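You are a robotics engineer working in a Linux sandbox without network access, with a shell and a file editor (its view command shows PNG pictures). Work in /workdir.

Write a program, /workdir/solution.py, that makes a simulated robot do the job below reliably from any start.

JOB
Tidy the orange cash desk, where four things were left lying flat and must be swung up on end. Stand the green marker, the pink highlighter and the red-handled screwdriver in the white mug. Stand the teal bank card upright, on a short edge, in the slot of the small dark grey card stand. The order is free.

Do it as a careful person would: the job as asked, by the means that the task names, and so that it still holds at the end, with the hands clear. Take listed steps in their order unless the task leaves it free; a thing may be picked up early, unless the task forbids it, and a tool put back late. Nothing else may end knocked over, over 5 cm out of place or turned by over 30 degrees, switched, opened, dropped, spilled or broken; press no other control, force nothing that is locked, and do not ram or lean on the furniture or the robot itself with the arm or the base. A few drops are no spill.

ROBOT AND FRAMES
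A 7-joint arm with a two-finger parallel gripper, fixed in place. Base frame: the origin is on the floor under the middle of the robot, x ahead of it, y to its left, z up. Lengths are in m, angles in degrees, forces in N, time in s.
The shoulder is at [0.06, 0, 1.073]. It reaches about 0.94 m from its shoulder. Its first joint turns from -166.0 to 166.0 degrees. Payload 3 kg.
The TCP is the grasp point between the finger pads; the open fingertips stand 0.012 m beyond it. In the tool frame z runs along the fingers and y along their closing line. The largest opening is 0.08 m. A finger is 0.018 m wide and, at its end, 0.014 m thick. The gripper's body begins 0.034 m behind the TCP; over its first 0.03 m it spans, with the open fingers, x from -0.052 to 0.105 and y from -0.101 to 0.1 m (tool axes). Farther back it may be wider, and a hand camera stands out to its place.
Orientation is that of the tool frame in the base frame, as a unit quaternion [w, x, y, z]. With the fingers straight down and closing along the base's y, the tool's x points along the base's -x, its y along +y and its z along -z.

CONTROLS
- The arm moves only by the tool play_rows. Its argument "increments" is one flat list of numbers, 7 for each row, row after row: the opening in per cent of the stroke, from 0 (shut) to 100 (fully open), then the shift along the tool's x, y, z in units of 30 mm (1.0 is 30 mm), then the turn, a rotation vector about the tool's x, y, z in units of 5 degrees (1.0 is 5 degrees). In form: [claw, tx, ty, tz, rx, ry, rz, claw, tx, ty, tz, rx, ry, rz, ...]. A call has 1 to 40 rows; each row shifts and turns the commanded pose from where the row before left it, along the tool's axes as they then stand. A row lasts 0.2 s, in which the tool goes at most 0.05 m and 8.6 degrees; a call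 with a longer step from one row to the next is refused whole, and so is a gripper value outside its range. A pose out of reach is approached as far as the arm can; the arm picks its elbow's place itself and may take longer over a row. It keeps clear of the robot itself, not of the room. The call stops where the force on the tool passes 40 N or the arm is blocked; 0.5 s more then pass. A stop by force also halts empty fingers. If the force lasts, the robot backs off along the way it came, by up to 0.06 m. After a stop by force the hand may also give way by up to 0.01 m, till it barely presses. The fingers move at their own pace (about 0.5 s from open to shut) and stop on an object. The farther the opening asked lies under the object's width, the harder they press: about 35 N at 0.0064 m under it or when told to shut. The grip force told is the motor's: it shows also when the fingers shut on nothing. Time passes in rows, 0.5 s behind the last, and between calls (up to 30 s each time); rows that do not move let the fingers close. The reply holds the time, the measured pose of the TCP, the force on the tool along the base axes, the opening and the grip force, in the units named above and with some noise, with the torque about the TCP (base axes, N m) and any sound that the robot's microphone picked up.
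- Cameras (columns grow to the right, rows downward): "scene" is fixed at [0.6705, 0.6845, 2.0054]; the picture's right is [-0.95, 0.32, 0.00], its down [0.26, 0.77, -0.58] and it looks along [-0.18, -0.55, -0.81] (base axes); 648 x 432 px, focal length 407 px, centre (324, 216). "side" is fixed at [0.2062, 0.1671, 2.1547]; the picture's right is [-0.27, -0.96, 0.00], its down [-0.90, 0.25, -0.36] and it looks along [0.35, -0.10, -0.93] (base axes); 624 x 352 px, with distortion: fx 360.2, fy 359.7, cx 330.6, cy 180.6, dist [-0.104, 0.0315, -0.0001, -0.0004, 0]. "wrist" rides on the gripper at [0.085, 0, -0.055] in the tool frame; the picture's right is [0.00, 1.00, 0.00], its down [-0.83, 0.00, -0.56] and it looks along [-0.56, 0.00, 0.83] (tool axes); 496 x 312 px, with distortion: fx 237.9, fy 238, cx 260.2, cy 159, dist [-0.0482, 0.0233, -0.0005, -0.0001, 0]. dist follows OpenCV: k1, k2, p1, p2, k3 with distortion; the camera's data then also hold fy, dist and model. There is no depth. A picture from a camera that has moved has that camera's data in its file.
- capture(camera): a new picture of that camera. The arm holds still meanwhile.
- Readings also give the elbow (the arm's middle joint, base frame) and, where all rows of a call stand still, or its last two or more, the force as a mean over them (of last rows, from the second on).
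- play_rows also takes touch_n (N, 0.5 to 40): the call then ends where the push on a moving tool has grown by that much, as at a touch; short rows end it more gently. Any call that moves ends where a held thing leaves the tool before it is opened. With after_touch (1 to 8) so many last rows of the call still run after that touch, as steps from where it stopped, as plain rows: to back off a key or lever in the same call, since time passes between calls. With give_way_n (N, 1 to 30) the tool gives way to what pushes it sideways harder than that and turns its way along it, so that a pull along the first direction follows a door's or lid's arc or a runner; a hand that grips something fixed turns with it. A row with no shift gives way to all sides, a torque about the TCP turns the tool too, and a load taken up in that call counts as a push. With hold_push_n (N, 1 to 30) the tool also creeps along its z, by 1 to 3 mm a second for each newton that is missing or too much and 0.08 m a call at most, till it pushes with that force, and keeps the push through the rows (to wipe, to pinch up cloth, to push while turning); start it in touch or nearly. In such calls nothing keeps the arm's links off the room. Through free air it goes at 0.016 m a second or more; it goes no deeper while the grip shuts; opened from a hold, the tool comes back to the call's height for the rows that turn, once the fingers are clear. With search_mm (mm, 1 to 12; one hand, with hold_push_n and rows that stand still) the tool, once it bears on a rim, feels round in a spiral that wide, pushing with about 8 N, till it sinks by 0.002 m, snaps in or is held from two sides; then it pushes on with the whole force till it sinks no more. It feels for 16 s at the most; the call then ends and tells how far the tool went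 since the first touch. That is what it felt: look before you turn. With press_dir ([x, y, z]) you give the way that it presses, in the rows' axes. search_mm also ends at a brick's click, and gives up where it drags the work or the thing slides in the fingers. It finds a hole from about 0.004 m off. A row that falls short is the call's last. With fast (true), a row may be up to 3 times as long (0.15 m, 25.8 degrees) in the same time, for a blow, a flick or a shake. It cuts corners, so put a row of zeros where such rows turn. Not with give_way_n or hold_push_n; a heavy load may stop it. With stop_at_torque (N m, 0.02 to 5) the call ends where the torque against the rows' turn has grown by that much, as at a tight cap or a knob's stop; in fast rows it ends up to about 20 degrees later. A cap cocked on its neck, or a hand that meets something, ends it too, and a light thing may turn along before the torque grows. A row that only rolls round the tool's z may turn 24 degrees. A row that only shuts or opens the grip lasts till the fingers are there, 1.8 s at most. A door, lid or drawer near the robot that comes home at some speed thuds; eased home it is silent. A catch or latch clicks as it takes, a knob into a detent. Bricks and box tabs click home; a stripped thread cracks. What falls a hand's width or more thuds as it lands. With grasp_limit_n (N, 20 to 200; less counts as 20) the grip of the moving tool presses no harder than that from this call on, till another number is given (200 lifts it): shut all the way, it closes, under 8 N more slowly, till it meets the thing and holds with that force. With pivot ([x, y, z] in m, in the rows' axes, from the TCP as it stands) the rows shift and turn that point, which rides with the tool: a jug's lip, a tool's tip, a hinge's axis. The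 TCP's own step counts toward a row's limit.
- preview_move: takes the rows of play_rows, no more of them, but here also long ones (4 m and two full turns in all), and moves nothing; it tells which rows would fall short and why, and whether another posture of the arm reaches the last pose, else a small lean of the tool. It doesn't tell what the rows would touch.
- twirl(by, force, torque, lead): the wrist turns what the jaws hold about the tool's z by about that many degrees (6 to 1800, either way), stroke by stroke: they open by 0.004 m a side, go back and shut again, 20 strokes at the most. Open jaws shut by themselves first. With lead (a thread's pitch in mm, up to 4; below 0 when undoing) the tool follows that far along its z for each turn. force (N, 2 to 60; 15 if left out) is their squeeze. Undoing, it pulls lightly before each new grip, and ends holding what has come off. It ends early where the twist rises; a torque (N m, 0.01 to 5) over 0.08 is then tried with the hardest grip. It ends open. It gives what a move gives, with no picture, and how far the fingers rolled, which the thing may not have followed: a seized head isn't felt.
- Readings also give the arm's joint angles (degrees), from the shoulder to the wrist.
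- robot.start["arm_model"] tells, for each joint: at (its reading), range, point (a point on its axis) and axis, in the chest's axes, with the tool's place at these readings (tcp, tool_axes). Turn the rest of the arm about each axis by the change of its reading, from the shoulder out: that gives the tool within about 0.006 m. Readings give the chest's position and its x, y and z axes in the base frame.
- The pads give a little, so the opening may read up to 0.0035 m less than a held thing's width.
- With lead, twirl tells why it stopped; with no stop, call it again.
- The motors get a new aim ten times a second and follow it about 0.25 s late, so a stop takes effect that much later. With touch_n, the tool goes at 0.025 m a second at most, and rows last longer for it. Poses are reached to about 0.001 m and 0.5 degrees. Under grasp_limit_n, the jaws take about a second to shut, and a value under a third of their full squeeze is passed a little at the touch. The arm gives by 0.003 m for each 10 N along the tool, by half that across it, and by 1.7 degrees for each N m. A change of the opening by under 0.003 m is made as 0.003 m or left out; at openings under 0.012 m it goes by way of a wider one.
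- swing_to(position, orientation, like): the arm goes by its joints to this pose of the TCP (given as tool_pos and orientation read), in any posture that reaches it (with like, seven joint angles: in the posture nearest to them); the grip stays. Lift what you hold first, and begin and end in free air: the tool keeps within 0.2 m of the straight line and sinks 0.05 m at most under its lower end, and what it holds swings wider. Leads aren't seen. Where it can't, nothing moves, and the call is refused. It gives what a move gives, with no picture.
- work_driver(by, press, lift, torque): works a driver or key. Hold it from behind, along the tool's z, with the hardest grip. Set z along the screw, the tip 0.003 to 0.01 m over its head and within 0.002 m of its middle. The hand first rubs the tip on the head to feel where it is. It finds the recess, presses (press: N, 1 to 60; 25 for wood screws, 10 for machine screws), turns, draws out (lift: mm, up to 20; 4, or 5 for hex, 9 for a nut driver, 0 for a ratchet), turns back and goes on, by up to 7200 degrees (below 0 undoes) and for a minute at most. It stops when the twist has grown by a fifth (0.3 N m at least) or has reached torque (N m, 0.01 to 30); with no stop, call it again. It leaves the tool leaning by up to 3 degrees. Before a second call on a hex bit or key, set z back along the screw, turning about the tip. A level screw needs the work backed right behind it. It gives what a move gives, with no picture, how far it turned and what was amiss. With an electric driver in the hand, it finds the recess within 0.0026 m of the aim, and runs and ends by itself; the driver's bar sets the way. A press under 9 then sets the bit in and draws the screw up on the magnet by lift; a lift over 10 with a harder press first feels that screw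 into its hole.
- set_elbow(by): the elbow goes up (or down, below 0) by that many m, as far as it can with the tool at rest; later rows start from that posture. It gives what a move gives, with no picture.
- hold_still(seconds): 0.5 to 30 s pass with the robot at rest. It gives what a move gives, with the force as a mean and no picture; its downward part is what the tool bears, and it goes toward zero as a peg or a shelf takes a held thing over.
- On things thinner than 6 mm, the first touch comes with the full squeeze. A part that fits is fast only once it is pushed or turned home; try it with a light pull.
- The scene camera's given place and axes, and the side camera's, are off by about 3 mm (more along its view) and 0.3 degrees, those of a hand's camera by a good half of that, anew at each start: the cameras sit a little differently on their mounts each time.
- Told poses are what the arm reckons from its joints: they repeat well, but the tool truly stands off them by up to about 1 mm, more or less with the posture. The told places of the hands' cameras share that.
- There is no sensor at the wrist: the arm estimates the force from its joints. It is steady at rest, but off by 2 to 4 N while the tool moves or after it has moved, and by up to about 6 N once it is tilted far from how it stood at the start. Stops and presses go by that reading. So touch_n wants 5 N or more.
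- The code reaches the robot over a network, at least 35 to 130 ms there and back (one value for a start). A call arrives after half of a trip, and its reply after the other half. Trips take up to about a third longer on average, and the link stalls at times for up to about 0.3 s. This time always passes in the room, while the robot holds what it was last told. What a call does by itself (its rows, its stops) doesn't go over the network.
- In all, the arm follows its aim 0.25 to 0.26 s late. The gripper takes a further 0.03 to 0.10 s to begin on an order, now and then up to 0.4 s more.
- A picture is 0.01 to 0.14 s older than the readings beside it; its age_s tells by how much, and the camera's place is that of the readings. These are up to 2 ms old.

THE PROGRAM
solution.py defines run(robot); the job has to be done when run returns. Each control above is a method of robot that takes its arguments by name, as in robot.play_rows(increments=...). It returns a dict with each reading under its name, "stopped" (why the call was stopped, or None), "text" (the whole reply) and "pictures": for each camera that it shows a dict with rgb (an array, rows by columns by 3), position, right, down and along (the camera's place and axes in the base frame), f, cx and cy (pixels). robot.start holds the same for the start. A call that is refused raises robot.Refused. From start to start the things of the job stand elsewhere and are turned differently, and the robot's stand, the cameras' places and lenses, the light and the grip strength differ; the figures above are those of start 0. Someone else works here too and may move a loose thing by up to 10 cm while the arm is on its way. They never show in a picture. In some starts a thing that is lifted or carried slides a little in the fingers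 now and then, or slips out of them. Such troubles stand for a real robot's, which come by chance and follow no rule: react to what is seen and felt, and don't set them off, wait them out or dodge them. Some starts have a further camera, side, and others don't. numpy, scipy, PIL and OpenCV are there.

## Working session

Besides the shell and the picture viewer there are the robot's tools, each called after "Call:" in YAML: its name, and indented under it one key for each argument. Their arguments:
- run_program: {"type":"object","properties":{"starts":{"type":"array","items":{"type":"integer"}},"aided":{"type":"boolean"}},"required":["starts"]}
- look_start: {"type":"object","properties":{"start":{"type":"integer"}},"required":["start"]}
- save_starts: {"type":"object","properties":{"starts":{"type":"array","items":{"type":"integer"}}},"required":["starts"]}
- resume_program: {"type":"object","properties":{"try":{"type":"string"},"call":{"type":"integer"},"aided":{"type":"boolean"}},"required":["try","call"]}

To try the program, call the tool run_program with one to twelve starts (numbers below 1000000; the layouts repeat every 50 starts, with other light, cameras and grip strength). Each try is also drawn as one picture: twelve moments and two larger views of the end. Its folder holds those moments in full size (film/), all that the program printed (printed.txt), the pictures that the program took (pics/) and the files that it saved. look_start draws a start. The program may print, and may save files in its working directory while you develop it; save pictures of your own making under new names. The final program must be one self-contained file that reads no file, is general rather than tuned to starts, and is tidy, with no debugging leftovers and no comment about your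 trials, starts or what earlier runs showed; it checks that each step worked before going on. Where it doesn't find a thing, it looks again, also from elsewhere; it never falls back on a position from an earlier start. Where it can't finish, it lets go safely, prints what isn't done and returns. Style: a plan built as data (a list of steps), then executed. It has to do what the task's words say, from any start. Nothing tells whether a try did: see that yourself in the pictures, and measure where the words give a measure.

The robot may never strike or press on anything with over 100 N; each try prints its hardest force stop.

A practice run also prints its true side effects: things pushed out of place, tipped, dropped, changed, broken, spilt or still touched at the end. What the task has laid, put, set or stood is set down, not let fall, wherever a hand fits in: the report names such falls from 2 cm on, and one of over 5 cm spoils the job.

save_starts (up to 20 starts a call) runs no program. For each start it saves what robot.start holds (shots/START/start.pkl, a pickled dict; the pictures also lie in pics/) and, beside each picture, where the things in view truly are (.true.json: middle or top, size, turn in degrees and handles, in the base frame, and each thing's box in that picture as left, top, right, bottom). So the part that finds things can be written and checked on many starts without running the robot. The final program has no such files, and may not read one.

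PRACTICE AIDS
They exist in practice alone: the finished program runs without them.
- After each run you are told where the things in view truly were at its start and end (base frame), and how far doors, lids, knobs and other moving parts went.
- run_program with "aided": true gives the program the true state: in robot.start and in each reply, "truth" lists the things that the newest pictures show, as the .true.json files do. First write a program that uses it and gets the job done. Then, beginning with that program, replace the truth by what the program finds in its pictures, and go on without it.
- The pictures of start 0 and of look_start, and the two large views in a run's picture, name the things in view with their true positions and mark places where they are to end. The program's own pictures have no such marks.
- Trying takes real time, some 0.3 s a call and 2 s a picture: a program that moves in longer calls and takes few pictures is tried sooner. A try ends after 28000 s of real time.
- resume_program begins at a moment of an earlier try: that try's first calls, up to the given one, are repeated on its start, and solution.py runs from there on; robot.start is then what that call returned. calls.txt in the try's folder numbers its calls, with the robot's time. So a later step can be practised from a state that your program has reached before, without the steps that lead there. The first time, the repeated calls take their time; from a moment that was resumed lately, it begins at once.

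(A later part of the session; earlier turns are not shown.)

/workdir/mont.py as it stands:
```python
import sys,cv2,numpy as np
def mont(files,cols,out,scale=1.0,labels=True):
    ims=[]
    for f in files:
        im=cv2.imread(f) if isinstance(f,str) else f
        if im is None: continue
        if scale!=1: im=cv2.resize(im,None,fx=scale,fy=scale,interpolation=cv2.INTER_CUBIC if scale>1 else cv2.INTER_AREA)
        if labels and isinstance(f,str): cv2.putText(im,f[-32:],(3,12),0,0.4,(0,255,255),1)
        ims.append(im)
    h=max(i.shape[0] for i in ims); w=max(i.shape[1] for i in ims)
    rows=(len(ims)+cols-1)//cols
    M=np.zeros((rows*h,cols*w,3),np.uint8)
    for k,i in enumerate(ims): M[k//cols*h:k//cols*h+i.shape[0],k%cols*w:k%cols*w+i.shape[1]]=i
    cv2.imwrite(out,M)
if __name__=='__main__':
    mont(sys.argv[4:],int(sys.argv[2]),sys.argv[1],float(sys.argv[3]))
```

```bash
cd /workdir && cat src/e_*.py
```

```text
# ---------------------------------------------------------------- finding things in pictures

def ramp(value, zero, one):
    return np.clip((value - zero) / (one - zero), 0, 1)


def colour_maps(rgb):
    """How much each pixel looks like each colour. "cool" is whatever lacks the desk's warmth."""
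    rgb = cv2.GaussianBlur(rgb.astype(np.float32), (0, 0), 0.5)
    logs = np.log(rgb + 12)
    red, blue = logs[..., 0] - logs[..., 1], logs[..., 2] - logs[..., 1]
    cool = ramp(blue, -0.65, -0.1)
    plain = ramp(np.hypot(red, blue), 0.5, 0.3)
    return {"orange": ramp(blue, -0.2, -0.5) * ramp(red, 0.05, 0.15),
            "green": ramp(red, -0.05, -0.25) * ramp(blue - 0.15 * red, -0.02, -0.12),
            "teal": ramp(red, -0.12, -0.4) * ramp(blue, 0.24, 0.14),
            "pink": ramp(red + blue, 0.05, 0.25) * ramp(red, 0.03, 0.1) * ramp(red, 0.65, 0.5) * ramp(rgb[..., 0], 70, 100),
            "red": ramp(red + 0.7 * blue, 0.2, 0.45) * ramp(red, 0.45, 0.6),
            "cool": cool,
            "dark": cool * ramp(rgb.max(-1), 170, 120) * ramp(blue - np.abs(red + 0.1), -0.4, -0.2),
            "pale": plain * ramp(rgb.mean(-1), 90, 140),
            "white": 1.5 * logs[..., 2],
            "shade": -4 * logs.mean(-1),
            "black": -logs.mean(-1),
            "unlit": -logs[..., 0]}


class View:
    """A picture with its camera's geometry, and with the parts that the robot hides left out."""

    def __init__(self, picture, robot_parts):
        self.camera = Pose(np.array(picture["position"]), np.array([picture[key] for key in ("right", "down", "along")]).T)
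        self.focal = np.array([picture["f"], picture.get("fy", picture["f"])])
        self.centre = np.array([picture["cx"], picture["cy"]]) - 0.5
        self.lens = picture.get("dist", np.zeros(5))
        self.maps = colour_maps(np.asarray(picture["rgb"]))
        free = np.pad(np.ones(np.subtract(self.maps["cool"].shape, 4), np.float32), 2)
        for points in robot_parts:
            ahead = points[self.camera.local(points)[:, 2] > 0.02]
            if len(ahead) == len(points):
                cv2.fillConvexPoly(free, cv2.convexHull(self.pixels(ahead).astype(np.int32)), 0)
        self.maps["free"] = free

    def pixels(self, points):
        local = self.camera.local(points)
        x, y = np.moveaxis(local[..., :2] / np.maximum(local[..., 2:], 1e-3), -1, 0)
        r2 = np.minimum(x * x + y * y, 2.0)
        k1, k2, p1, p2, k3 = self.lens
        gain = 1 + r2 * (k1 + r2 * (k2 + r2 * k3)) + 2 * np.clip(p1 * y + p2 * x, -0.1, 0.1)
        return np.stack([x * gain + p2 * r2, y * gain + p1 * r2], -1) * self.focal + self.centre

    def sample(self, colour, pixels):
        table = np.clip(pixels, -9, 9999).astype(np.float32).reshape(-1, *pixels.shape[-2:])
        return cv2.remap(self.maps[colour], table, None, cv2.INTER_LINEAR).reshape(pixels.shape[:-1])

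    def match(self, thing, poses, hidden=None):
        """For each pose, how well the picture shows the thing there, and which share of the thing is in sight."""
        score = seen = 0.0
        for marks in thing.marks(poses, self.camera.p):
            pixels = self.pixels(marks.points)
            if marks.outward is None:
                free, value = self.sample("free", pixels), 2 * self.sample(marks.colour, pixels) - 1
            else:
                step = self.pixels(marks.points + marks.outward) - pixels
                pair = pixels + np.multiply.outer([-1, 1], step + 0.7 * unit(step))
                free = self.sample("free", pair).min(0)
                value = np.clip(np.subtract(*self.sample(marks.colour, pair)), -1, 1)
            free = (free > 0.99) & (True if hidden is None else ~hidden(marks.points, self.camera.p))
            score, seen = score + marks.weight * (free * value).mean(-1), seen + marks.weight * free.mean(-1)
        return score, seen


class Sighting(NamedTuple):
    pose: Pose
    score: float


def on_desk(pose, changes):
    """The pose slid along the desk and turned about the upright."""
    return Pose(pose.p + changes * (1, 1, 0), turn(UP, changes[:, 2]) @ pose.R)


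def shifted(pose, changes):
    """The pose moved along as many of its own axes as there are changes."""
    return Pose(pose.p + changes @ pose.R.T[:changes.shape[1]], np.tile(pose.R, (len(changes), 1, 1)))


def fit(thing, views, pose, spread, vary=on_desk, hidden=None):
    """The pose near the given one that matches the views best, with its score in the view that shows it best."""
    mean, spread = np.zeros(len(spread)), np.array(spread)
    for _ in range(11):
        changes = mean + spread * RANDOM.normal(size=(70, len(mean)))
        changes[0] = mean
        poses = vary(pose, changes)
        best = changes[np.argsort(-sum(view.match(thing, poses, hidden)[0] for view in views))[:8]]
        mean, spread = best[:4].mean(0), 0.7 * best.std(0) + 0.3 * spread
    poses = vary(pose, mean[None])
    matches = [view.match(thing, poses, hidden) for view in views]
    return Sighting(poses.pick(0), max(score[0] / max(seen[0], 0.25 if hidden else 0.6) for score, seen in matches))


def best_of(thing, views, poses, spread, **how):
    """Fits the thing from the few poses of a batch that match best, and gives the best fit."""
    def total(batch):
        return sum(view.match(thing, batch, how.get("hidden"))[0] for view in views)

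    scores = np.concatenate([total(poses.pick(slice(i, i + 500))) for i in range(0, len(poses.p), 500)])
    fits = []
    for _ in range(4):
        start = poses.pick(scores.argmax())
        fits.append(fit(thing, views, start, spread, **how))
        scores[(norm(poses.p - start.p) < 3 * spread[0]) & (np.abs(poses.R - start.R).max((1, 2)) < 0.6)] = -np.inf
    return max(fits, key=lambda sighting: total(sighting.pose.pick(None))[0])


def search_desk(views, shoulder):
    count = 3000
    yaws = RANDOM.uniform(-np.pi / 2, np.pi / 2, count)
    ahead, aside = RANDOM.uniform((0.1, -0.6), (0.7, 0.6), (count, 2)).T[..., None]
    poses = DESK.resting(shoulder + ahead * heading(yaws) + aside * heading(yaws + np.pi / 2), yaws)
    return fit(DESK, views, best_of(DESK, views, poses, (0.05, 0.05, 0.1)).pose, (0.01, 0.01, 0.02))


def search(thing, views, scene):
    """Looks for a resting thing wherever on the desk its colour shows."""
    plain = thing.colour in ("cool", "dark")
    spots = scene[DESK].place(DESK.spots(0.012) if plain else DESK.spots(0.005) * 1.15 - 0.045 * X)
    if plain:
        spots = spots[gap(scene.solids(but=[thing, DESK, CARD, *STICKS]), spots[:, None]) > 0.01]
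    spots += (thing.height + thing.rest_axes[2] @ thing.anchor) * UP
    pixels = [view.pixels(spots) for view in views]
    free = np.array([view.sample("free", at) for view, at in zip(views, pixels)])
    shown = np.array([view.sample(thing.colour, at) for view, at in zip(views, pixels)])
    share = (free * shown).sum(0) / (free.sum(0) + 0.2)
    spots = np.repeat(spots[np.argsort(-share)[:np.clip((share > 0.25).sum(), 1, 5000 // thing.turns)]], thing.turns, 0)
    poses = thing.resting(spots, (np.arange(len(spots)) + RANDOM.random(len(spots))) * 2 * np.pi / thing.turns)
    return best_of(thing, views, poses.moved(-flat(poses.R @ thing.anchor)), (0.007, 0.007, 2 / thing.turns))


def search_slot(view, stand):
    changes = RANDOM.normal(size=(1500, 3)) * (0.003, 0.003, 0.03)
    return best_of(SLOT, [view], on_desk(stand, changes), (0.001, 0.001, 0.015))


def search_in_mug(stick, views, mug, expected):
    """Looks for a stick that stands in the mug. It is placed by where it meets the floor and passes the rim."""
    def within(offsets):
        return offsets * np.minimum(1, (MUG_BORE - stick.radius) / np.maximum(norm(offsets), 1e-9))[:, None]

    def leaning(head, crossings):
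        foot, rim = (np.pad(within(part), ((0, 0), (0, 1))) for part in (crossings[:, :2], crossings[:, 2:]))
        axis = unit(rim - foot + (MUG_RIM - MUG_FLOOR) * UP)
        return Pose(flat(mug.p) + foot + MUG_FLOOR * UP + stick.length / 2 * axis, axes_from(head * axis, X))

    def vary(pose, changes):
        axis = pose.R[:, 2]
        crossings = [(pose.p + axis * (level - pose.p[2]) / axis[2] - mug.p)[:2] for level in (MUG_FLOOR, MUG_RIM)]
        return leaning(np.sign(axis[2]), np.ravel(crossings) + changes)

    def hidden(points, eye):
        at_rim = points + (eye - points) * (MUG_RIM - points[..., 2:]) / (eye[2] - points[..., 2:])
        return (points[..., 2] < MUG_RIM) & (norm(flat(at_rim - mug.p)) > MUG_BORE)

    count, spread = 3000, (0.003, 0.003, 0.003, 0.003)
    poses = leaning(RANDOM.choice((-1, 1), (count, 1)), RANDOM.normal(size=(count, 4)) * (0.015, 0.015, 0.04, 0.04))
    found = best_of(stick, views, poses, spread, vary=vary, hidden=hidden)
    if expected is None:
        return found
    near = fit(stick, views, expected, spread, vary, hidden)
    return near if near.score > 0.85 * found.score else found


def robot_parts(model, q, tool, opening):
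    """Sets of points whose hulls cover the robot: the fingers first, then the hand, the links and the mast."""
    hand = tool.place(hand_points(opening))
    _, points, axes = model.forward(q)
    centres, radii = model.link_balls(points, axes)
    ball = unit(grid((-1, 0.01, 1), (-1, 0, 1), (-1, 0, 1)))
    links = [centre + radius * ball for centre, radius in zip(centres[0], radii)]
    posts = [np.vstack([end + post.radius * ball for end in post.pose.place([post.half, np.negative(post.half)])])
             for post in MAST + [rod(model.shoulder - 0.35 * UP, model.shoulder, 0.1)]]
    return [hand[:40:2], hand[1:40:2], hand[40:-12], hand[-12:], *links, *posts]


class Eyes:
    """Takes the pictures, moving the hand camera where needed, and keeps the scene up to date."""

    def __init__(self, robot, arm, scene):
        self.robot, self.arm, self.scene = robot, arm, scene
        self.fixed_cameras = [name for name in robot.start["pictures"] if name != "wrist"]
        self.mount_errors = {name: np.zeros(3) for name in robot.start["pictures"]}

    def view(self, camera="wrist"):
        arm = self.arm
        parts = robot_parts(arm.model, arm.q, arm.tool, arm.width)[:2 if camera == "wrist" else None]
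        if arm.load in STICKS:
            corners = grid((-1, 1), (-1, 1), (-1, 1)) * (arm.load.radius, arm.load.radius, arm.load.length / 2)
            parts.append(arm.tool.then(arm.hold).place(corners))
        view = View(self.robot.capture(camera=camera)["pictures"][camera], parts)
        mount = arm.tool.R if camera == "wrist" else np.eye(3)
        view.camera = view.camera.moved(-mount @ self.mount_errors[camera])
        return view

    def fixed_views(self):
        return [self.view(camera) for camera in self.fixed_cameras]

    def calibrate(self):
        """Learns from the open fingers how the hand camera sits on its mount."""
        self.arm.grip(STROKE)
        view = View(self.robot.capture(camera="wrist")["pictures"]["wrist"], [])
        guesses = shifted(self.arm.tool, 0.002 * RANDOM.normal(size=(2000, 3)))
        pads = best_of(PADS, [view], guesses, (0.0005, 0.0005, 0.0005), vary=shifted)
        if pads.score > PADS.sure:
            self.mount_errors["wrist"] = self.arm.tool.local(pads.pose.p)

    def look_at(self, target, distance=0.25, along=-UP):
        """A view of the target from the hand camera, as nearly along the given direction as the arm allows."""
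        arm, count = self.arm, 300
        sight = unit(unit(along) + RANDOM.normal(size=(count, 3)) * (0.8, 0.8, 0) * RANDOM.random((count, 1)))
        away = distance * RANDOM.uniform(1, 1.5, (count, 1))
        past_load = turn(X, 0.3 * (arm.load in STICKS))
        axes = axes_from(sight, heading(RANDOM.uniform(-np.pi, np.pi, count))) @ past_load @ turn(Y, CAMERA_TILT - 0.17)
        tools = Pose(target - away * sight - axes @ CAMERA_AT, axes)
        cost = 2 * norm(sight - unit(along)) ** 2 + 4 * away[:, 0]
        arm.swing(arm.choose([tools], np.where(arm.hand_room(tools) > 0.045, cost, np.inf), 2, "take a look")[1])
        return self.view()

    def sweep(self, views=()):
        """Views that cover the whole desk. The hand stays high, as it is not known what stands there."""
        views, close = [*views, *self.fixed_views()], []
        known = self.scene.get(DESK)
        desk = known or search_desk(views, self.arm.model.shoulder).pose
        try:
            for spot in grid((0, -0.31, 0.31), (0.15, 0.42), [0])[:, [1, 0, 2]]:
                patch = desk.place(spot + grid((-0.13, 0, 0.13), (-0.14, 0, 0.14), (0, 0.08)))
                if np.mean(sum(view.sample("free", view.pixels(patch)) for view in close) > 0) < 0.95:
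                    self.scene[DESK] = desk.moved(0.15 * UP)
                    close.append(self.look_at(desk.place(spot)[0], 0.42))
                    desk = known or search_desk(views + close, self.arm.model.shoulder).pose
        finally:
            self.scene[DESK] = desk
        return views + close

    def survey(self):
        """Finds all things on the desk, and learns from them how far the fixed cameras are off."""
        self.scene.clear()
        views = self.sweep([self.view()])
        for thing in (TERMINAL, MUG, STAND, SIGN, CARD, *STICKS):
            sighting = search(thing, views, self.scene)
            if sighting.score > thing.sure:
                self.scene[thing] = sighting.pose
        for camera, view in zip(self.fixed_cameras, views[1:]):
            fits = {thing: fit(thing, [view], self.scene[thing], (0.006, 0.006, 0.01)) for thing in self.scene.resting()}
            errors = [seen.pose.p - self.scene[thing].p for thing, seen in fits.items() if seen.score > thing.sure]
            if errors:
                self.mount_errors[camera] += np.median(errors, 0)

    def moved_things(self):
        """The resting things that the fixed cameras show in another place, which is then noted."""
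        views, moved = self.fixed_views(), []
        for thing in self.scene.resting():
            known = self.scene[thing]
            here = fit(thing, views, known, (0.003, 0.003, 0.02))
            if here.score < thing.sure or norm(here.pose.p - known.p) > 0.018:
                there = search(thing, views, self.scene)
                if there.score > thing.sure + 0.05 and 0.018 < norm(there.pose.p - known.p) < 0.15:
                    self.scene[thing] = there.pose
                    moved.append(thing)
        return moved

    def find(self, thing):
        """Measures a resting thing from near by and gives that view. If it is gone, the search widens."""
        for gather in (None, self.fixed_views, self.sweep):
            if gather:
                guess = search(thing, gather(), self.scene)
                if guess.score > 0.7 * thing.sure:
                    self.scene[thing] = guess.pose
            for _ in range(2 if thing in self.scene else 0):
                expected = self.scene[thing]
                view = self.look_at(expected.place(thing.anchor * (thing is MUG))[0])
                sighting = search(thing, [view], self.scene)
                if sighting.score < thing.sure:
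                    break
                self.scene[thing] = sighting.pose
                if norm(sighting.pose.p - expected.p) < 0.04:
                    return view
        self.scene.pop(thing, None)
        raise Setback(f"cannot see the {thing.name}")

    def confirm(self, thing):
        """A last look from just above a lying thing."""
        expected = self.scene[thing]
        sighting = fit(thing, [self.view()], expected, (0.003, 0.003, 0.03))
        across, _, along = np.abs(expected.local(sighting.pose.p))
        if sighting.score < 0.8 * thing.sure or across > 0.004 or along > 0.012 or expected.angle_to(sighting.pose) > 0.1:
            raise Setback(f"the {thing.name} is no longer where it was")

    def look_into_mug(self):
        """Measures the mug from two sides, and notes which sticks stand in it, and how."""
        scene, views = self.scene, [self.find(MUG)]
        sticks = [stick for stick in STICKS if stick not in scene.resting() and stick is not self.arm.load]
        first = unit(scene[MUG].p - views[0].camera.p)
        aside = np.cross(UP, unit(flat(scene[MUG].p - self.arm.model.shoulder)))
        views.append(self.look_at(scene[MUG].p + MUG_HEIGHT * UP, along=first - np.copysign(0.6, first @ aside) * aside))
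        scene[MUG] = fit(MUG, views, scene[MUG], (0.002, 0.002, 1.0)).pose
        for stick in sticks:
            sighting = search_in_mug(stick, views, scene[MUG], scene.get(stick) if stick in scene.standing else None)
            if sighting.score > stick.sure_in_mug:
                scene[stick] = sighting.pose
                scene.standing.add(stick)
            elif stick in scene.standing:
                scene.standing.remove(stick)
                del scene[stick]

    def measure_edge(self, view):
        """Corrects the desk's place by its edge near the card, if that is in the view."""
        desk = self.scene[DESK]
        inward, along, _ = desk.local(self.scene[CARD].p)
        edge = fit(DESK_EDGE, [view], desk.moved(along * desk.R[:, 1]), (0.004,), shifted)
        if edge.score > DESK_EDGE.sure:
            self.scene[DESK] = desk.moved(desk.local(edge.pose.p)[0] * desk.R[:, 0])
        elif inward < 0.07:
            raise Setback("cannot see the desk's edge")

    def look_at_slot(self):
        """Looks at the stand from its side and notes whether the card stands in it."""
        stand = self.scene[STAND]
        upright = Pose(stand.p + (STAND_BASE + CARD_LENGTH / 2) * UP, stand.R)
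        across = stand.R[:, 1] * np.sign(stand.R[:, 1] @ (stand.p - self.arm.model.shoulder))
        view = self.look_at(upright.p, along=across - UP)
        sighting = fit(CARD, [view], upright, (0.002, 0.002, 0.02), hidden=lambda points, _: points[..., 2] < SLOT_TOP + 0.004)
        if sighting.score > CARD.sure and norm(sighting.pose.p - upright.p) < 0.012:
            self.scene[CARD] = upright
            self.scene.standing.add(CARD)
        else:
            self.scene.pop(CARD, None)
            self.scene.standing.discard(CARD)
```

```bash
cd /workdir && cat src/g_*.py src/h_*.py
```

```text
# ---------------------------------------------------------------- planning for the card

OVERHANG = 0.029
DRAG_OPENING = 0.014
SCOOP_DEPTH = 0.022
CARD_HOLD = 0.065


def lying_cards(centres, yaws):
    return Pose(flat(centres) + (DESK_TOP + 0.0005) * UP, axes_from(heading(yaws), heading(yaws + np.pi / 2)))


def facing_inward(scene, card):
    """The same lying card with its z away from the desk's near edge."""
    inward = bearing(scene[DESK].R[:, 0])
    return lying_cards(card.p, inward + wrap(bearing(card.R[:, 2]) - inward, np.pi))


def scoop_opening(pitch):
    """An opening that lets the upper fingertip pass over the card."""
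    return (0.013 + SCOOP_DEPTH * np.sin(pitch)) / np.cos(pitch)


def scoop_pose(cards, pitch, side, raised, opening):
    """The pitched tool with its lower pad under the card's free end, which is raised about the other end."""
    pitch, side, raised, opening = (np.asarray(value)[..., None] for value in (pitch, side, raised, opening))
    inward = cards.R[..., 2]
    along, normal = np.cos(pitch) * inward - np.sin(pitch) * UP, np.sin(pitch) * inward + np.cos(pitch) * UP
    free_end = cards.p + CARD_LENGTH * ((0.5 - np.cos(raised)) * inward + np.sin(raised) * UP)
    return Pose(free_end + opening / 2 * normal + (SCOOP_DEPTH - FINGERTIP) * along, axes_from(along, side * cards.R[..., 0]))


def scoop_chain(cards, pitch, side):
    """The tool before the card, round its free end, with that end raised, and with the card taken in over the desk."""
    under, raised = scoop_pose(cards, pitch, side, -0.035, scoop_opening(pitch)), scoop_pose(cards, pitch, side, pitch, 0)
    return [under.moved(-0.04 * cards.R[..., 2]), under, raised, raised.moved(0.06 * cards.R[..., 2] + 0.05 * UP)]


def plan_scoop(arm, scene, cards, cost):
    """Of these cards lying over the edge, the best to scoop, with the pitch, the camera's side and the posture."""
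    index, pitch, side = grid(np.arange(len(cost)), np.radians([24, 30, 36, 42, 48]), (-1, 1)).T
    index = index.astype(int)
    chain = scoop_chain(cards.pick(index), pitch, side)
    points, solids = hand_points(0.04), scene.solids(but=[CARD])
    room = np.minimum.reduce([gap(solids, poses.place(points[40:])) for poses in chain])
    outline = cards.pick(index).place(grid((-0.027, 0, 0.027), [0.005], np.linspace(-0.04, 0.09, 6)))
    free = (room > 0.007) & (gap(scene.solids(but=[CARD, DESK]), outline) > 0.005)
    cost = np.where(free, cost[index] + 4 * (pitch - 0.4) ** 2 + 50 * np.maximum(0, 0.02 - room), np.inf)
    best, posture = arm.choose(chain, cost, 1 + 1200 // max(30, free.sum()), "scoop up the card")
    return cards.pick(index[best]), pitch[best], side[best], posture


def scoop_site(arm, scene):
    """Where the card should lie, part way over the desk's near edge, in the desk's frame."""
    desk = scene[DESK]
    now = desk.local(scene[CARD].p)[1]
    along, yaw = grid(now + np.arange(-30, 31) * 0.025, np.radians([-20, -10, 0, 10, 20])).T
    cost = np.where(np.abs(along) < DESK_WIDTH / 2 - 0.08, 2 * np.abs(along - now) + np.abs(yaw), np.inf)
    places = np.outer(along, Y) + (CARD_LENGTH / 2 - OVERHANG) * X
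    cards = lying_cards(desk.place(places), bearing(desk.R[:, 0]) + yaw)
    return desk.inverse().then(plan_scoop(arm, scene, cards.pick(np.isfinite(cost)), cost[np.isfinite(cost)])[0])


def plan_drag(arm, scene, site):
    """Tool poses that slide the card under the fingertips to the site, or a good part of the way, and the posture."""
    card, others = facing_inward(scene, scene[CARD]), scene.solids(but=[CARD, DESK])
    start, goal = (np.append(pose.p, bearing(pose.R[:, 2])) for pose in (card, site))
    goal[3] = start[3] + wrap(goal[3] - start[3])
    outline = grid(np.linspace(-0.5, 0.5, 4) * CARD_WIDTH, [0.005], np.linspace(-0.5, 0.5, 5) * CARD_LENGTH)
    least = min(0.004, gap(others, card.place(outline)) - 0.001)

    def slide(a, b, steps):
        states = a + np.linspace(0, 1, steps)[:, None, None] * (b - a)
        return lying_cards(states[..., :3], states[..., 3])

    def length(a, b):
        blocked = gap(others, slide(a, b, 12).place(outline)).min(0) < least
        return norm((b - a) * (1, 1, 0, 0.06)), blocked

    count = 700
    share = RANDOM.uniform(0.2, 1, (count, 1))
    stops = start + share * (goal - start) + RANDOM.normal(size=(count, 4)) * (0.1, 0.1, 0, 0.3) * RANDOM.random((count, 1))
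    stops[:150] = goal
    (first, blocked), (rest, barred) = length(start, stops), length(stops, goal)
    cost = 4 * (first + 1.5 * rest) + 1.5 * (rest > 0) + 2 * barred
    usable = ~blocked & ((rest == 0) | ((scene.inland(stops[:, :3]) > 0.04) & (first > 0.03)))

    tilt, yaw = RANDOM.uniform(-0.3, 0.5, count), RANDOM.uniform(-np.pi, np.pi, count)
    axes = axes_from(-UP, heading(start[3] + yaw)) @ turn(Y, tilt)
    tip = np.stack([-FINGER_HALF_WIDTH * np.sign(tilt), 0 * tilt, FINGERTIP + 0 * tilt], 1)
    press = Pose(card.p + 0.006 * card.R[:, 2] - (axes @ tip[..., None])[..., 0], axes)
    tools = slide(start, stops, 7).then(card.inverse().then(press))
    room = gap(others, tools.place(hand_points(DRAG_OPENING))).min(0)
    cost += 2 * tilt ** 2 + 0.3 * np.sin(yaw) ** 2 + 60 * np.maximum(0, 0.015 - room)
    chain = [press.moved(0.06 * UP), press, tools.pick(2), tools.pick(4), tools.pick(6)]
    best, posture = arm.choose(chain, np.where(usable & (room > 0.005), cost, np.inf), 3, "slide the card")
    return press.pick(best), tools.pick((6, best)), posture


def upright_tool(place, yaw):
    """The tool pointing down, holding an upright card whose lower edge has its middle at this place."""
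    return Pose(place + CARD_HOLD * UP, axes_from(-UP, heading(yaw)))


def plan_squaring(arm, scene):
    """A free spot near the stand where the card can be stood on the desk, turned as it will go into the slot."""
    stand, count = scene[STAND], 300
    yaw = bearing(stand.R[:, 0]) + np.pi * RANDOM.integers(2, size=count)
    spots = stand.p + RANDOM.uniform(0.05, 0.25, (count, 1)) * heading(RANDOM.uniform(-np.pi, np.pi, count))
    tools, others = upright_tool(spots, yaw), scene.solids(but=[DESK])
    bare = gap(others, tools.place(grid(np.linspace(-0.09, 0.04, 6), [0], [CARD_HOLD - 0.005])))
    free = (gap(others, tools.place(hand_points(0.02))) > 0.02) & (bare > 0.02) & (scene.inland(spots) > 0.07)
    cost = 4 * norm(spots - stand.p) + 20 * np.maximum(0, 0.04 - bare) + 10 * np.maximum(0, 0.11 - scene.inland(spots))
    over_slot = upright_tool(np.tile(flat(stand.p) + (SLOT_TOP + 0.01) * UP, (count, 1)), yaw)
    chain = [tools.moved(0.06 * UP), tools, over_slot]
    best, posture = arm.choose(chain, np.where(free, cost, np.inf), 6, "bring the card to its stand")
    return tools.pick(best), posture


def corner_first(slot, hold):
    """Tool poses that dip the card's camera-side corner into the slot, run it to the slot's end and right the card."""
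    corner = hold.then(Pose(np.array([CARD_WIDTH / 2, 0, CARD_LENGTH / 2]), np.eye(3)))
    end = SLOT_LENGTH / 2
    stages = ((end - 0.007, -0.004, 10), (end - 0.007, 0.004, 10), (end - 0.0003, 0.004, 10), (end - 0.0003, 0.007, 2), (end - 0.001, 0.009, 0))
    return [slot.then(Pose(np.array([x, 0, depth]), turn(Y, -np.radians(tilt)))).then(corner.inverse())
            for x, depth, tilt in stages]


# ---------------------------------------------------------------- the steps

class Job:
    """Each step checks its own outcome and raises a Setback where that is not as it should be."""

    def __init__(self, robot):
        self.scene = Scene()
        self.arm = Arm(robot, self.scene)
        self.eyes = Eyes(robot, self.arm, self.scene)

    def survey(self, desk):
        self.eyes.calibrate()
        self.eyes.survey()
        if TERMINAL not in self.scene or SIGN not in self.scene:
            raise Setback(f"cannot make out all that is on the {desk.name}")

    def locate(self, thing):
        """Notes what was moved meanwhile, then measures where the thing is to go and where it lies."""
        self.eyes.moved_things()
        if thing is CARD:
            self.eyes.find(STAND)
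            if CARD not in self.scene:
                self.eyes.look_at_slot()
        else:
            self.eyes.look_into_mug()
            if thing not in self.scene.standing:
                self.eyes.find(thing)

    def grasp(self, stick, grasp, posture):
        arm = self.arm
        arm.grip(stick_opening(stick))
        self.come_down(stick, grasp, posture)
        arm.grip(0)
        if abs(arm.width - 2 * stick.radius + 0.001) > 0.0045:
            arm.grip(stick_opening(stick))
            raise Setback(f"the fingers missed the {stick.name}")
        arm.take(stick, grasp.inverse().then(self.scene[stick]))
        arm.back_out()
        self.need_load(stick)

    def come_down(self, thing, goal, posture):
        """Brings the hand down to a lying thing, making sure on the way that nothing was moved."""
        arm = self.arm
        arm.swing(posture)
        self.need_all_in_place()
        if arm.feel(goal.moved(0.025 * UP)):
            self.eyes.confirm(thing)
            if arm.feel(goal):
                return
        raise Setback(f"something is in the way above the {thing.name}")

    def need_all_in_place(self):
        for thing in self.eyes.moved_things():
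            raise Setback(f"the {thing.name} was moved")

    def need_load(self, thing):
        if self.arm.load is not thing:
            raise Setback(f"the {thing.name} slipped out of the fingers")

    def push(self, stick):
        arm = self.arm
        start, stop, posture = plan_push(arm, self.scene, stick)
        arm.grip(0)
        arm.swing(posture)
        self.need_all_in_place()
        if arm.feel(start):
            arm.feel(stop)
        arm.haven = arm.tool.moved(0.06 * UP + 0.004 * unit(start.p - stop.p))
        arm.back_out()

    def pick_up(self, stick):
        """Takes the stick by one end. Where it lies too awkwardly for that, it is first brought to a better place."""
        for _ in range(3):
            pick = plan_end_pick(self.arm, self.scene, stick)
            if pick:
                return self.grasp(stick, *pick)
            pick = plan_any_pick(self.arm, self.scene, stick, self.scene[stick])
            if pick:
                self.grasp(stick, *pick)
                self.set_down()
            else:
                self.push(stick)
            self.eyes.find(stick)
        raise Setback(f"found no way to take the {stick.name} to the mug")

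    def set_down(self):
        """Sets what the hand holds down on a free part of the desk."""
        arm = self.arm
        spot, posture = (plan_squaring if arm.load is CARD else plan_laying)(arm, self.scene)
        arm.swing(posture)
        arm.feel(spot)
        if arm.load:
            arm.release(0.03)
        arm.back_out()

    def stand_in_mug(self, stick):
        arm, scene = self.arm, self.scene
        self.need_all_in_place()
        chain, cost = mug_seats(arm, scene, stick, arm.hold.pick(None).pick([0] * 3000))
        best, posture = arm.choose(chain, cost, 1, f"stand the {stick.name} in the mug")
        _, seat, clear = (poses.pick(best) for poses in chain)
        arm.swing(posture)
        for goal, slack in ((seat.moved((MUG_RIM - MUG_FLOOR + 0.015) * UP), 0.006), (seat.moved(-0.005 * UP), 0.022)):
            self.need_load(stick)
            arm.feel(goal, 0.55 * slack)
            self.need_all_in_place()
            if norm(arm.tool.p - goal.p) > slack:
                raise Setback(f"the {stick.name} met something on its way into the mug")
        self.need_load(stick)
        arm.release(stick_opening(stick))
        scene.standing.add(stick)
        arm.haven = clear
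        arm.back_out(arm.aim.ahead(-0.025))

    def check_mug(self, stick):
        self.eyes.look_into_mug()
        if stick not in self.scene.standing:
            raise Setback(f"the {stick.name} does not stand in the mug")

    def slide_over_edge(self, card):
        """Slides the card under the fingertips until one end sticks out over the desk's edge."""
        arm, scene, site = self.arm, self.scene, None
        arm.grip(DRAG_OPENING)
        for _ in range(8):
            self.eyes.measure_edge(self.eyes.find(card))
            scene[card] = facing_inward(scene, scene[card])
            site = site or scoop_site(arm, scene)
            goal = scene[DESK].then(site)
            inward, along, _ = scene[DESK].local(scene[card].p) - site.p
            if -0.004 < inward < 0.0025 and abs(along) < 0.008 and goal.angle_to(scene[card]) < 0.07:
                return
            press, stop, posture = plan_drag(arm, scene, goal)
            self.come_down(card, press.moved(0.002 * UP), posture)
            arm.drag(press, stop)
        raise Setback("the card does not follow the fingers")

    def scoop_up(self, card):
        """Slips one finger under the card's free end, raises that end till it lies along the pads, and grips."""
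        arm, scene = self.arm, self.scene
        lying, pitch, side, posture = plan_scoop(arm, scene, scene[card].pick(None), np.zeros(1))
        _, under, _, taken = scoop_chain(lying, pitch, side)
        opening = scoop_opening(pitch)
        arm.grip(opening)
        arm.swing(posture)
        self.need_all_in_place()
        if not arm.feel(under, 0.005):
            raise Setback("the fingers met something at the desk's edge")
        arm.haven = taken
        arm.move(*[scoop_pose(lying, pitch, side, raised, opening) for raised in np.linspace(0, pitch, 7)], pace=0.004)
        narrowing = [*np.arange(opening, 0.012, -0.004), 0.012, 0]
        arm.follow([(scoop_pose(lying, pitch, side, pitch, width), width) for width in narrowing], 0.003)
        arm.grip(0)
        arm.take(card, Pose((CARD_LENGTH / 2 - 0.003) * UP, np.eye(3)))
        arm.move(taken, pace=0.01)
        left_behind = fit(card, self.eyes.fixed_views(), lying, (0.005, 0.005, 0.05))
        if left_behind.score > 0.55 and norm(left_behind.pose.p - lying.p) < 0.02 and arm.width < 0.0004:
            arm.load, scene[card] = None, left_behind.pose
            raise Setback("the card stayed on the desk")

    def square_up(self, card):
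        """Stands the card on the desk, lets it settle on its edge, grips it anew and measures it in the hand."""
        arm = self.arm
        spot, posture = plan_squaring(arm, self.scene)
        arm.swing(posture)
        landed = arm.feel(spot, 0.023)
        self.need_load(card)
        if not landed:
            raise Setback("the card did not come down on the desk")
        arm.grip(0.012)
        arm.feel(spot)
        arm.grip(0)
        arm.move(spot.moved(0.015 * UP), pace=0.005)
        holds = Pose(grid(np.arange(-0.02, 0.021, 0.002), np.arange(-0.003, 0.0031, 0.0005), [CARD_HOLD - CARD_LENGTH / 2]), np.eye(3))
        edge = best_of(CARD_EDGE, [self.eyes.view()], shifted(arm.tool, holds.p), (0.001, 0.0003), vary=shifted)
        arm.hold = arm.tool.inverse().then(edge.pose)
        if edge.score < CARD_EDGE.sure:
            arm.feel(spot)
            arm.load = None
            arm.grip(0.03)
            raise Setback("the card is not in the fingers")
        arm.back_out()

    def stand_in_slot(self, card):
        arm, scene = self.arm, self.scene
        slot = self.find_slot()
        way = corner_first(slot, arm.hold)
        slip = arm.settle(way[0], CARD_HOLD * UP + CARD_WIDTH / 2 * X)
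        for pose in (*way[1:], way[-1].ahead(0.024)):
            if not arm.feel(pose.moved(slip), 0.005):
                break
        self.need_load(card)
        if abs(arm.tool.ahead(CARD_HOLD).p[2] - SLOT_FLOOR) > 0.005:
            raise Setback("the card did not go down the slot")
        arm.release(0.03)
        scene.standing.add(card)
        arm.haven = arm.aim.ahead(-0.07)
        arm.back_out()

    def find_slot(self):
        """Brings the card just beside the slot and measures that: z is down, x along it as the tool's."""
        arm, scene = self.arm, self.scene
        for _ in range(3):
            yaw = bearing(arm.tool.R[:, 0])
            yaw += wrap(bearing(scene[STAND].R[:, 0]) - yaw, np.pi)
            beside = upright_tool(scene[STAND].p + (STAND_HEIGHT + 0.008) * UP + 0.008 * heading(yaw + np.pi / 2), yaw)
            arm.swing(arm.choose([beside.moved(0.025 * UP).pick(None), beside.pick(None)], np.zeros(1), 30, "reach the stand")[1])
            arm.move(beside, pace=0.008)
            view = self.eyes.view()
            expected, sighting = scene[STAND], search_slot(view, scene[STAND])
            if sighting.score > SLOT.sure:
                scene[STAND] = sighting.pose
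                yaw += wrap(bearing(sighting.pose.R[:, 0]) - yaw, np.pi)
                if norm(sighting.pose.p - expected.p) < 0.004:
                    return Pose(sighting.pose.p + STAND_HEIGHT * UP, axes_from(-UP, heading(yaw)))
            arm.back_out()
            if sighting.score <= SLOT.sure:
                self.eyes.find(STAND)
        raise Setback("cannot see the slot")

    def check_slot(self, card):
        self.eyes.look_at_slot()
        if card not in self.scene.standing:
            raise Setback("the card does not stand in the slot")

    def check_all(self, _):
        """A last look into the mug, which leaves the hand clear of everything."""
        self.eyes.moved_things()
        self.eyes.look_into_mug()

    def recover(self, let_go):
        """Backs out to free air. A load is then set down, or with a stick in hand the mug is measured anew."""
        self.arm.back_out()
        if self.arm.load and let_go:
            self.set_down()
        elif self.arm.load in STICKS:
            self.eyes.look_into_mug()


# ---------------------------------------------------------------- the plan

MOST_SETBACKS = 7


class Step(NamedTuple):
    action: Callable
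    thing: Thing
    loaded: bool = False
    check: bool = False


def make_plan(things):
    plan = []
    for thing in things:
        if thing is CARD:
            plan += [Step(Job.locate, CARD), Step(Job.slide_over_edge, CARD), Step(Job.scoop_up, CARD),
                     Step(Job.square_up, CARD, loaded=True), Step(Job.stand_in_slot, CARD, loaded=True),
                     Step(Job.check_slot, CARD, check=True)]
        else:
            plan += [Step(Job.locate, thing), Step(Job.pick_up, thing), Step(Job.stand_in_mug, thing, loaded=True),
                     Step(Job.check_mug, thing, check=True)]
    return plan + [Step(Job.check_all, MUG)]


def execute(plan, job, troubles):
    """Runs the steps. After a setback a thing's steps start over, or go on from the carry while it is still held."""
    setbacks, at = Counter(), 0
    while at < len(plan):
        step = plan[at]
        at += 1
        if setbacks[step.thing] == MOST_SETBACKS or (step.thing in job.scene.standing and not step.check):
            continue
        try:
            step.action(job, step.thing)
        except troubles as trouble:
            print(f"{step.thing.name}, {step.action.__name__}: {trouble}")
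            setbacks[step.thing] += 1
            try:
                regrasp = step.thing in STICKS and (setbacks[step.thing] % 3 == 0 or not step.loaded)
                job.recover(let_go=regrasp or setbacks[step.thing] == MOST_SETBACKS)
            except troubles as further:
                print(f"while backing out: {further}")
            at = next(i for i, other in enumerate(plan) if other.thing is step.thing and (other.loaded or not job.arm.load))


def run(robot):
    job, things = Job(robot), [*STICKS, CARD]
    plan = [Step(Job.survey, DESK)] + make_plan(things)
    for _ in range(2):
        execute(plan, job, (Setback, robot.Refused))
        left = [thing for thing in things if thing not in job.scene.standing]
        if not left:
            print("All four things stand where they should.")
            return
        plan = make_plan(left)
    print("Not done: " + ", ".join(thing.name for thing in left))
```

```bash
cd /workdir && cat t_inmug.py t_log.py t_plan.py t_mc.py brief.sh devwrap.py devtruth.py; ls runs | tail -30; ls shots
```

```text
from t_log import *
res={s:[] for s in STICKS}; neg={s:[] for s in STICKS}
for d in sys.argv[1:]:
    run=d[5:]; L=LOG(run)
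    for k in range(1,len(L)):
        if L[k]['tag'].startswith('check_') and 'slot' not in L[k]['tag'] and L[k-1]['tag']==L[k]['tag'] and L[k-1]['cam']=='wrist':
            _,v0,_,_,T0=mk(run,k-1); e,v,sc,tool,T=mk(run,k); T={**T0,**T}
            for s in STICKS:
                f=search_in_mug(s,[v0,v],sc[MUG],None)
                if s in sc.standing and s in T: res[s].append((f.score,norm(f.pose.p-T[s]['centre'])*1000))
                elif s not in sc.standing: neg[s].append(f.score)
for s in STICKS:
    r=np.array(res[s]); print(s.name,'scores',np.sort(r[:,0])[:5],'errs',np.sort(r[:,1])[::-1][:8].round(),len(r),'neg',np.sort(neg[s])[::-1][:4])
from t_plan import *
from lp import LOG
import glob
ALL={t.name:t for t in (*STICKS,CARD,MUG,STAND,TERMINAL,SIGN,DESK)}
def mk(run,k):
    e=LOG(run)[k]; i=int(run.split('start')[1])%50
    st=pickle.load(open(f'shots/{i}/start.pkl','rb')); model=Kinematics(st); tool=Pose(*e['tool'])
    parts=robot_parts(model,e['q'],tool,e['width'])[:2 if e['cam']=='wrist' else None]
    if e['load'] and ALL[e['load']] in STICKS:
        L=ALL[e['load']]; parts.append(tool.then(Pose(*e['hold'])).place(grid((-1,1),(-1,1),(-1,1))*(L.radius,L.radius,L.length/2)))
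    v=View(e['pic'],parts)
    if e['cam']=='wrist': v.camera=v.camera.moved(-tool.R@e['mount'])
    elif run>'015': v.camera=v.camera.moved(-e['mount'])
    sc=Scene(); sc.update({ALL[n]:Pose(*p) for n,p in e['scene'].items()}); sc.standing={ALL[n] for n in e['standing']}
    T={NAMES[t['name']]:t for t in e['truth'] or [] if t['name'] in NAMES}
    return e,v,sc,tool,T
import pickle,time,sys
exec(open('core.py').read()); exec(open('devtruth.py').read())
from summ import truth
np.set_printoptions(suppress=True,linewidth=200,precision=3)
class R: pass
def load(i):
    r=R(); r.start=pickle.load(open(f'shots/{i}/start.pkl','rb'))
    sc=truth_scene(truth(i).values()); return Arm(r,sc),sc
if __name__=='__main__':
  for i in map(int,sys.argv[1:]):
    arm,sc=load(i); out=[]
    for s in STICKS:
        if s not in sc or MUG not in sc: out.append('-'); continue
        t=time.time(); p=best_pick(plan_end_pick,arm,sc,s)
        out.append('None' if p is None else '%.1f o%.0f t%.0f q4 %.0f %.0fs'%(p.cost,p.opening*1000,np.degrees(np.arcsin(p.tool.R[2,0])),np.degrees(p.posture[3]),time.time()-t))
        sc.pop(s)
    print(i,' | '.join(out),flush=True)
from t_plan import *
rng=np.random.default_rng(int(sys.argv[1]))
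for n in range(int(sys.argv[2])):
    i=rng.integers(40); arm,sc=load(i); s=STICKS[rng.integers(3)]
    if MUG not in sc or s not in sc: continue
    for o in STICKS:
        if o is not s: sc.pop(o,None)
    near=n%2
    while True:
        pose=s.resting(sc[DESK].place(rng.uniform((0.02,-0.45,0),(0.58,0.45,0)))[0],rng.uniform(-np.pi,np.pi))
        g=gap(sc.solids(but=[s,DESK,CARD]),pose.place(s.balls()[0]),s.radius)
        if norm(flat(pose.p-arm.model.shoulder))<0.83 and g>0 and (g<0.003 or not near) and sc.inland(pose.place(s.balls()[0])).min()>0: break
    sc[s]=pose; out=[f'{i} {s.colour} g{g*1000:.0f} r{norm(flat(pose.p-arm.model.shoulder)):.2f}',str(sc[DESK].local(pose.p)[:2])]
    try:
        for k in range(3):
            p=plan_end_pick(arm,sc,s)
            if p: out.append('END'); break
            p=plan_any_pick(arm,sc,s,sc[s])
            if p:
                arm.take(s,p[0].inverse().then(sc[s])); t,q=plan_laying(arm,sc); L=t.then(arm.hold); sc[s]=s.resting(L.p,bearing(L.R[:,2])); arm.load=None
                out.append('any+lay z%.4f tz%.2f'%(L.p[2],t.R[2,2]))
            else:
                a,b,q=plan_push(arm,sc,s); d=b.p-a.p; sc[s]=sc[s].moved(d-0.008*unit(d)); out.append('push %.0f'%(norm(d)*1000))
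        else: out.append('FAIL')
    except Setback as e: out.append('FAIL '+str(e))
    print(' | '.join(out),flush=True)
#!/bin/sh
for d in "$@"; do echo "== $d"; grep -vE "^[0-9]+s cpu|^    (found|in mug|grasp|touch|scoop|slot|edge|\[[ -]*[0-9])" $d/out.txt | grep -v "hand off\] \[.* -[12][0-9]\.\] 0.00[01]" | cut -c1-170; done


# ================= development wrapper: logging only
import pickle, sys, time, traceback
_real_run=run
def run(robot):
    out=open('out.txt','w',buffering=1); keep=sys.stdout; sys.stdout=out; np.set_printoptions(suppress=True,linewidth=200,precision=3)
    LOG=[]; T={}; J={}; t0=time.process_time()
    def note(tr):
        for t in tr or []:
            if t['name'] in NAMES:
                th=NAMES[t['name']]; old=T.get(th); T[th]=t
                if old and J and th in J['job'].scene.resting() and 'slide' not in J['tag'] and norm(np.subtract(old['centre'],t['centre']))>0.008: print('    [truly moved]',th.name,old['centre'],t['centre'],J['tag'],len(LOG))
    note(robot.start.get('truth'))
    class Rb:
        start=robot.start; Refused=robot.Refused
        def __getattr__(s,n):
            def call(**kw):
                a=J['job'].arm if J else None
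                try: r=getattr(robot,n)(**kw)
                except robot.Refused:
                    print('    [refused]',n,np.degrees(a.q).round(1).tolist(),np.round(kw.get('like',0),1).tolist()); raise
                if n=='swing_to' and not r.get('stopped') and np.abs(np.array(r['joint angles'])-kw['like']).max()>20: print('    [other posture]',r['joint angles'],np.round(kw['like']))
                if 'time_s' in r: J['t']=r['time_s']
                if n=='capture':
                    note(r.get('truth')); c=kw['camera']
                    LOG.append(dict(tag=J.get('tag'),cam=c,pic=r['pictures'][c],truth=r.get('truth'),q=a.q,tool=tuple(a.tool),width=a.width,load=a.load and a.load.name,hold=a.load and tuple(a.hold),mount=J['job'].eyes.mount_errors[c].copy(),scene={k.name:tuple(v) for k,v in J['job'].scene.items()},standing=[k.name for k in J['job'].scene.standing]))
                    for t in r.get('truth') or []:
                        if a.load and NAMES.get(t['name']) is a.load:
                            e=(a.tool.local(np.array(t['centre']))-a.hold.p)*1000
                            if norm(e)>4.5: print('    [in hand off]',e.round(),a.width,'pic',len(LOG)-1)
                elif r.get('stopped') and 'as much as was asked' not in r['stopped']: print('    [stop]',n,r['stopped'][:90],r['tool_pos'],r['wrist_force'],r['time_s'])
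                for l in r.get('text','').split('\n'):
                    if 'sound' in l or 'heard' in l: print('    [sound]',l[:100],r.get('time_s'))
                return r
            return call
    def E(th,pose):
        k=STAND if th is SLOT else th
        if k not in T: return ''
        return 'err '+str(((pose.p-(np.array(T[k]['centre']) if th in STICKS or th is CARD else truth_pose(T[k]).p))*1000).round().astype(int))
    def spy(cls,name,after=None,before=None):
        f=getattr(cls,name) if isinstance(cls,type) else cls[name]
        def g(*a,**k):
            if before: before(*a)
            r=f(*a,**k)
            try:
                if after: after(r,*a)
            except Exception as e: print('spy',name,e)
            return r
        g.__name__=name
        setattr(cls,name,g) if isinstance(cls,type) else cls.__setitem__(name,g)
    def tag(name):
        def f(job,th=None,*a): J['tag']=name+' '+(th.colour if th else ''); print(f"{J.get('t',0):.0f}s cpu{time.process_time()-t0:.0f} p{len(LOG)}",J['tag'])
        return f
    spy(Job,'__init__',lambda r,job,*a:J.update(job=job))
    for n in ('survey','locate','pick_up','push','set_down','stand_in_mug','check_mug','slide_over_edge','scoop_up','square_up','stand_in_slot','check_slot','check_all'):
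        if hasattr(Job,n): spy(Job,n,before=tag(n))
    G=globals()
    spy(Eyes,'survey',lambda r,e:print('   ',*[(m*1000).round(1) for m in e.mount_errors.values()],*[f'{k.name[:9]} {E(k,v)}' for k,v in e.scene.items()]))
    spy(Eyes,'find',lambda r,e,th:print('    found',th.name,e.scene[DESK].local(e.scene[th].p),E(th,e.scene[th])))
    spy(G,'search_in_mug',lambda r,s,*a:print('    in mug',s.colour,round(r.score,2),E(s,r.pose),'lean',np.degrees(np.arccos(abs(r.pose.R[2,2]))).round(),T.get(s,{}).get('foot_top_z')))
    spy(G,'search_slot',lambda r,*a:print('    slot',round(r.score,2),E(SLOT,r.pose)))
    spy(G,'best_of',lambda r,th,*a:th is CARD_EDGE and print('    edge',round(r.score,2),E(CARD,r.pose)))
    spy(G,'plan_scoop',lambda r,arm,sc,*a:print('    scoop',sc[DESK].local(r[0].p)[1].round(3),np.degrees([bearing(sc[DESK].R.T@r[0].R[:,2]),r[1]]).round(),r[2]))
    spy(Job,'grasp',lambda r,j,s,g,q:print('    grasp tilt',np.degrees(np.arcsin(g.R[2,0])).round(),'width',j.arm.width))
    spy(Arm,'follow',lambda r,a,p,*x:'as much as' in (a.stopped or '') and print('    touch',((a.tool.p-p[-1][0].p)*1000).round(1)))
    try: _real_run(Rb())
    except Exception: traceback.print_exc(file=out)
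    finally:
        print('END',J.get('t'),[(k.colour,t['foot_top_z'],t['tilt']) for k,t in T.items()]); pickle.dump(LOG,open('log.pkl','wb')); sys.stdout=keep
def truth_pose(t):
    n=t['name']
    if n not in NAMES: return None
    c=np.array(t['centre']); y=np.radians(t['yaw'])
    if n in('marker pen','highlighter'): return Pose(c,axes_from(heading(y),UP))
    if n=='cross screwdriver': return Pose(c,axes_from(heading(y+np.pi/2),UP))
    if n=='bank card': return Pose(flat(c)+(DESK_TOP+0.0004)*UP,axes_from(heading(y+np.pi/2),heading(y)))
    if n=='mug': return Pose(flat(c)-0.018*heading(y)+DESK_TOP*UP,turn(UP,y))
    if n=='payment card stand': return Pose(flat(c)+DESK_TOP*UP,turn(UP,y))
NAMES={'marker pen':MARKER,'highlighter':HIGHLIGHTER,'cross screwdriver':SCREWDRIVER,'bank card':CARD,'mug':MUG,'payment card stand':STAND}
def truth_scene(things,scene=None):
    scene=Scene() if scene is None else scene
    for t in things:
        if t['name'] in NAMES: scene[NAMES[t['name']]]=truth_pose(t)
        if t['name']=='payment card stand first well':
            F=Pose(flat(t['top'])+DESK_TOP*UP,turn(UP,np.radians(t['yaw']+90)))
            scene[STAND]=F.then(Pose(np.zeros(3),turn(UP,-np.pi/2)))
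            scene[DESK]=F.then(Pose(np.array([-0.12,0.372,0]),np.eye(3)))
            scene[TERMINAL]=F.then(Pose(np.array([0.03,0.15,0]),np.eye(3)))
            scene[SIGN]=F.then(Pose(np.array([0.30,0,0]),turn(UP,np.pi/2)))
    return scene
010_start5
011_start1
011_start3
011_start5
011_start6
012_start0
012_start6
013_start1
013_start2
013_start3
013_start4
013_start5
013_start6
013_start7
013_start8
014_start1
014_start2
014_start3
014_start4
014_start5
014_start6
014_start7
014_start8
015_start10
015_start11
015_start12
015_start5
015_start6
015_start9
016_start10
0
1
10
11
12
13
14
15
16
17
18
19
2
20
21
22
23
24
25
26
27
28
29
3
30
31
32
33
34
35
36
37
38
39
4
5
6
7
8
9
```

```bash
cd /workdir && cat t_vis.py lp.py t_mug.py
```

```text
import pickle,time,sys
for f in ('src/a_geometry.py','src/b_kinematics.py','src/c_things.py','src/d_arm.py','src/e_vision.py','devtruth.py'): exec(compile(open(f).read(),f,'exec'))
from summ import truth
np.set_printoptions(suppress=True,linewidth=200,precision=3)
class R: pass
def err(th,a,b):
    k=2 if th in STICKS or th is CARD else 0
    return norm(flat(a.p-b.p))*1000, abs(np.degrees(wrap(bearing(a.R[:,k])-bearing(b.R[:,k]),np.pi if th in (CARD,STAND,SIGN,HIGHLIGHTER,SLOT) else 2*np.pi)))
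if __name__=='__main__':
  cams=sys.argv[1].split(',')
  for i in map(int,sys.argv[2:]):
    r=R(); r.start=pickle.load(open(f'shots/{i}/start.pkl','rb'))
    sc=truth_scene(truth(i).values()); arm=Arm(r,sc); parts=robot_parts(arm.model,arm.q,arm.tool,arm.width)
    t=time.time(); views=[View(r.start['pictures'][c],parts[:2] if c=='wrist' else parts) for c in cams]
    d=search_desk(views,arm.model.shoulder); out=['%2d desk %.0f/%.0f %.2f'%(i,*err(DESK,d.pose,sc[DESK]),d.score)]
    my=Scene({DESK:sc[DESK]})
    for th in (TERMINAL,MUG,STAND,SIGN,*STICKS,CARD):
        s=search(th,views,my)
        if s.score>th.sure: my[th]=s.pose
        if th not in sc: out.append('-'); continue
        e=err(th,s.pose,sc[th]); vis=max(v.match(th,sc[th].pick(None))[1][0] for v in views)
        out.append(('!' if e[0]>15 else '')+'%.0f/%.0f %.2f'%(*e,s.score)+('' if vis>0.8 else '(%.1f)'%vis))
    print(' | '.join(out),'%.0fs'%(time.time()-t))
import pickle,sys,cv2,numpy as np
from mont import mont
_c={}
def LOG(run):
    if run not in _c: _c.clear(); _c[run]=pickle.load(open(f'runs/{run}/log.pkl','rb'))
    return _c[run]
if __name__=='__main__':
    ims=[]
    for a in sys.argv[3:]:
        run,ks=a.split(':')
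        for k in ks.split(','):
            e=LOG(run)[int(k)]; im=np.array(e['pic']['rgb'])[...,::-1].copy(); cv2.putText(im,f"{run}:{k} {e['tag']}",(3,12),0,0.4,(0,255,255),1); ims.append(im)
    mont(ims,int(sys.argv[1]),'v/m.png',float(sys.argv[2]))
from t_log import *
from mont import mont
ims=[]
for a in sys.argv[1:]:
    run,ks=a.split(':')
    for k in map(int,ks.split(',')):
        e,v,sc,tool,T=mk(run,k); u,w=v.pixels(sc[MUG].p+0.09*UP).astype(int)
        im=np.pad(np.array(e['pic']['rgb'])[...,::-1],((90,90),(90,90),(0,0)))[w:w+180,u:u+180]
        ims.append(cv2.resize(im,None,fx=2,fy=2,interpolation=cv2.INTER_CUBIC))
mont(ims,4,'v/m.png')
```

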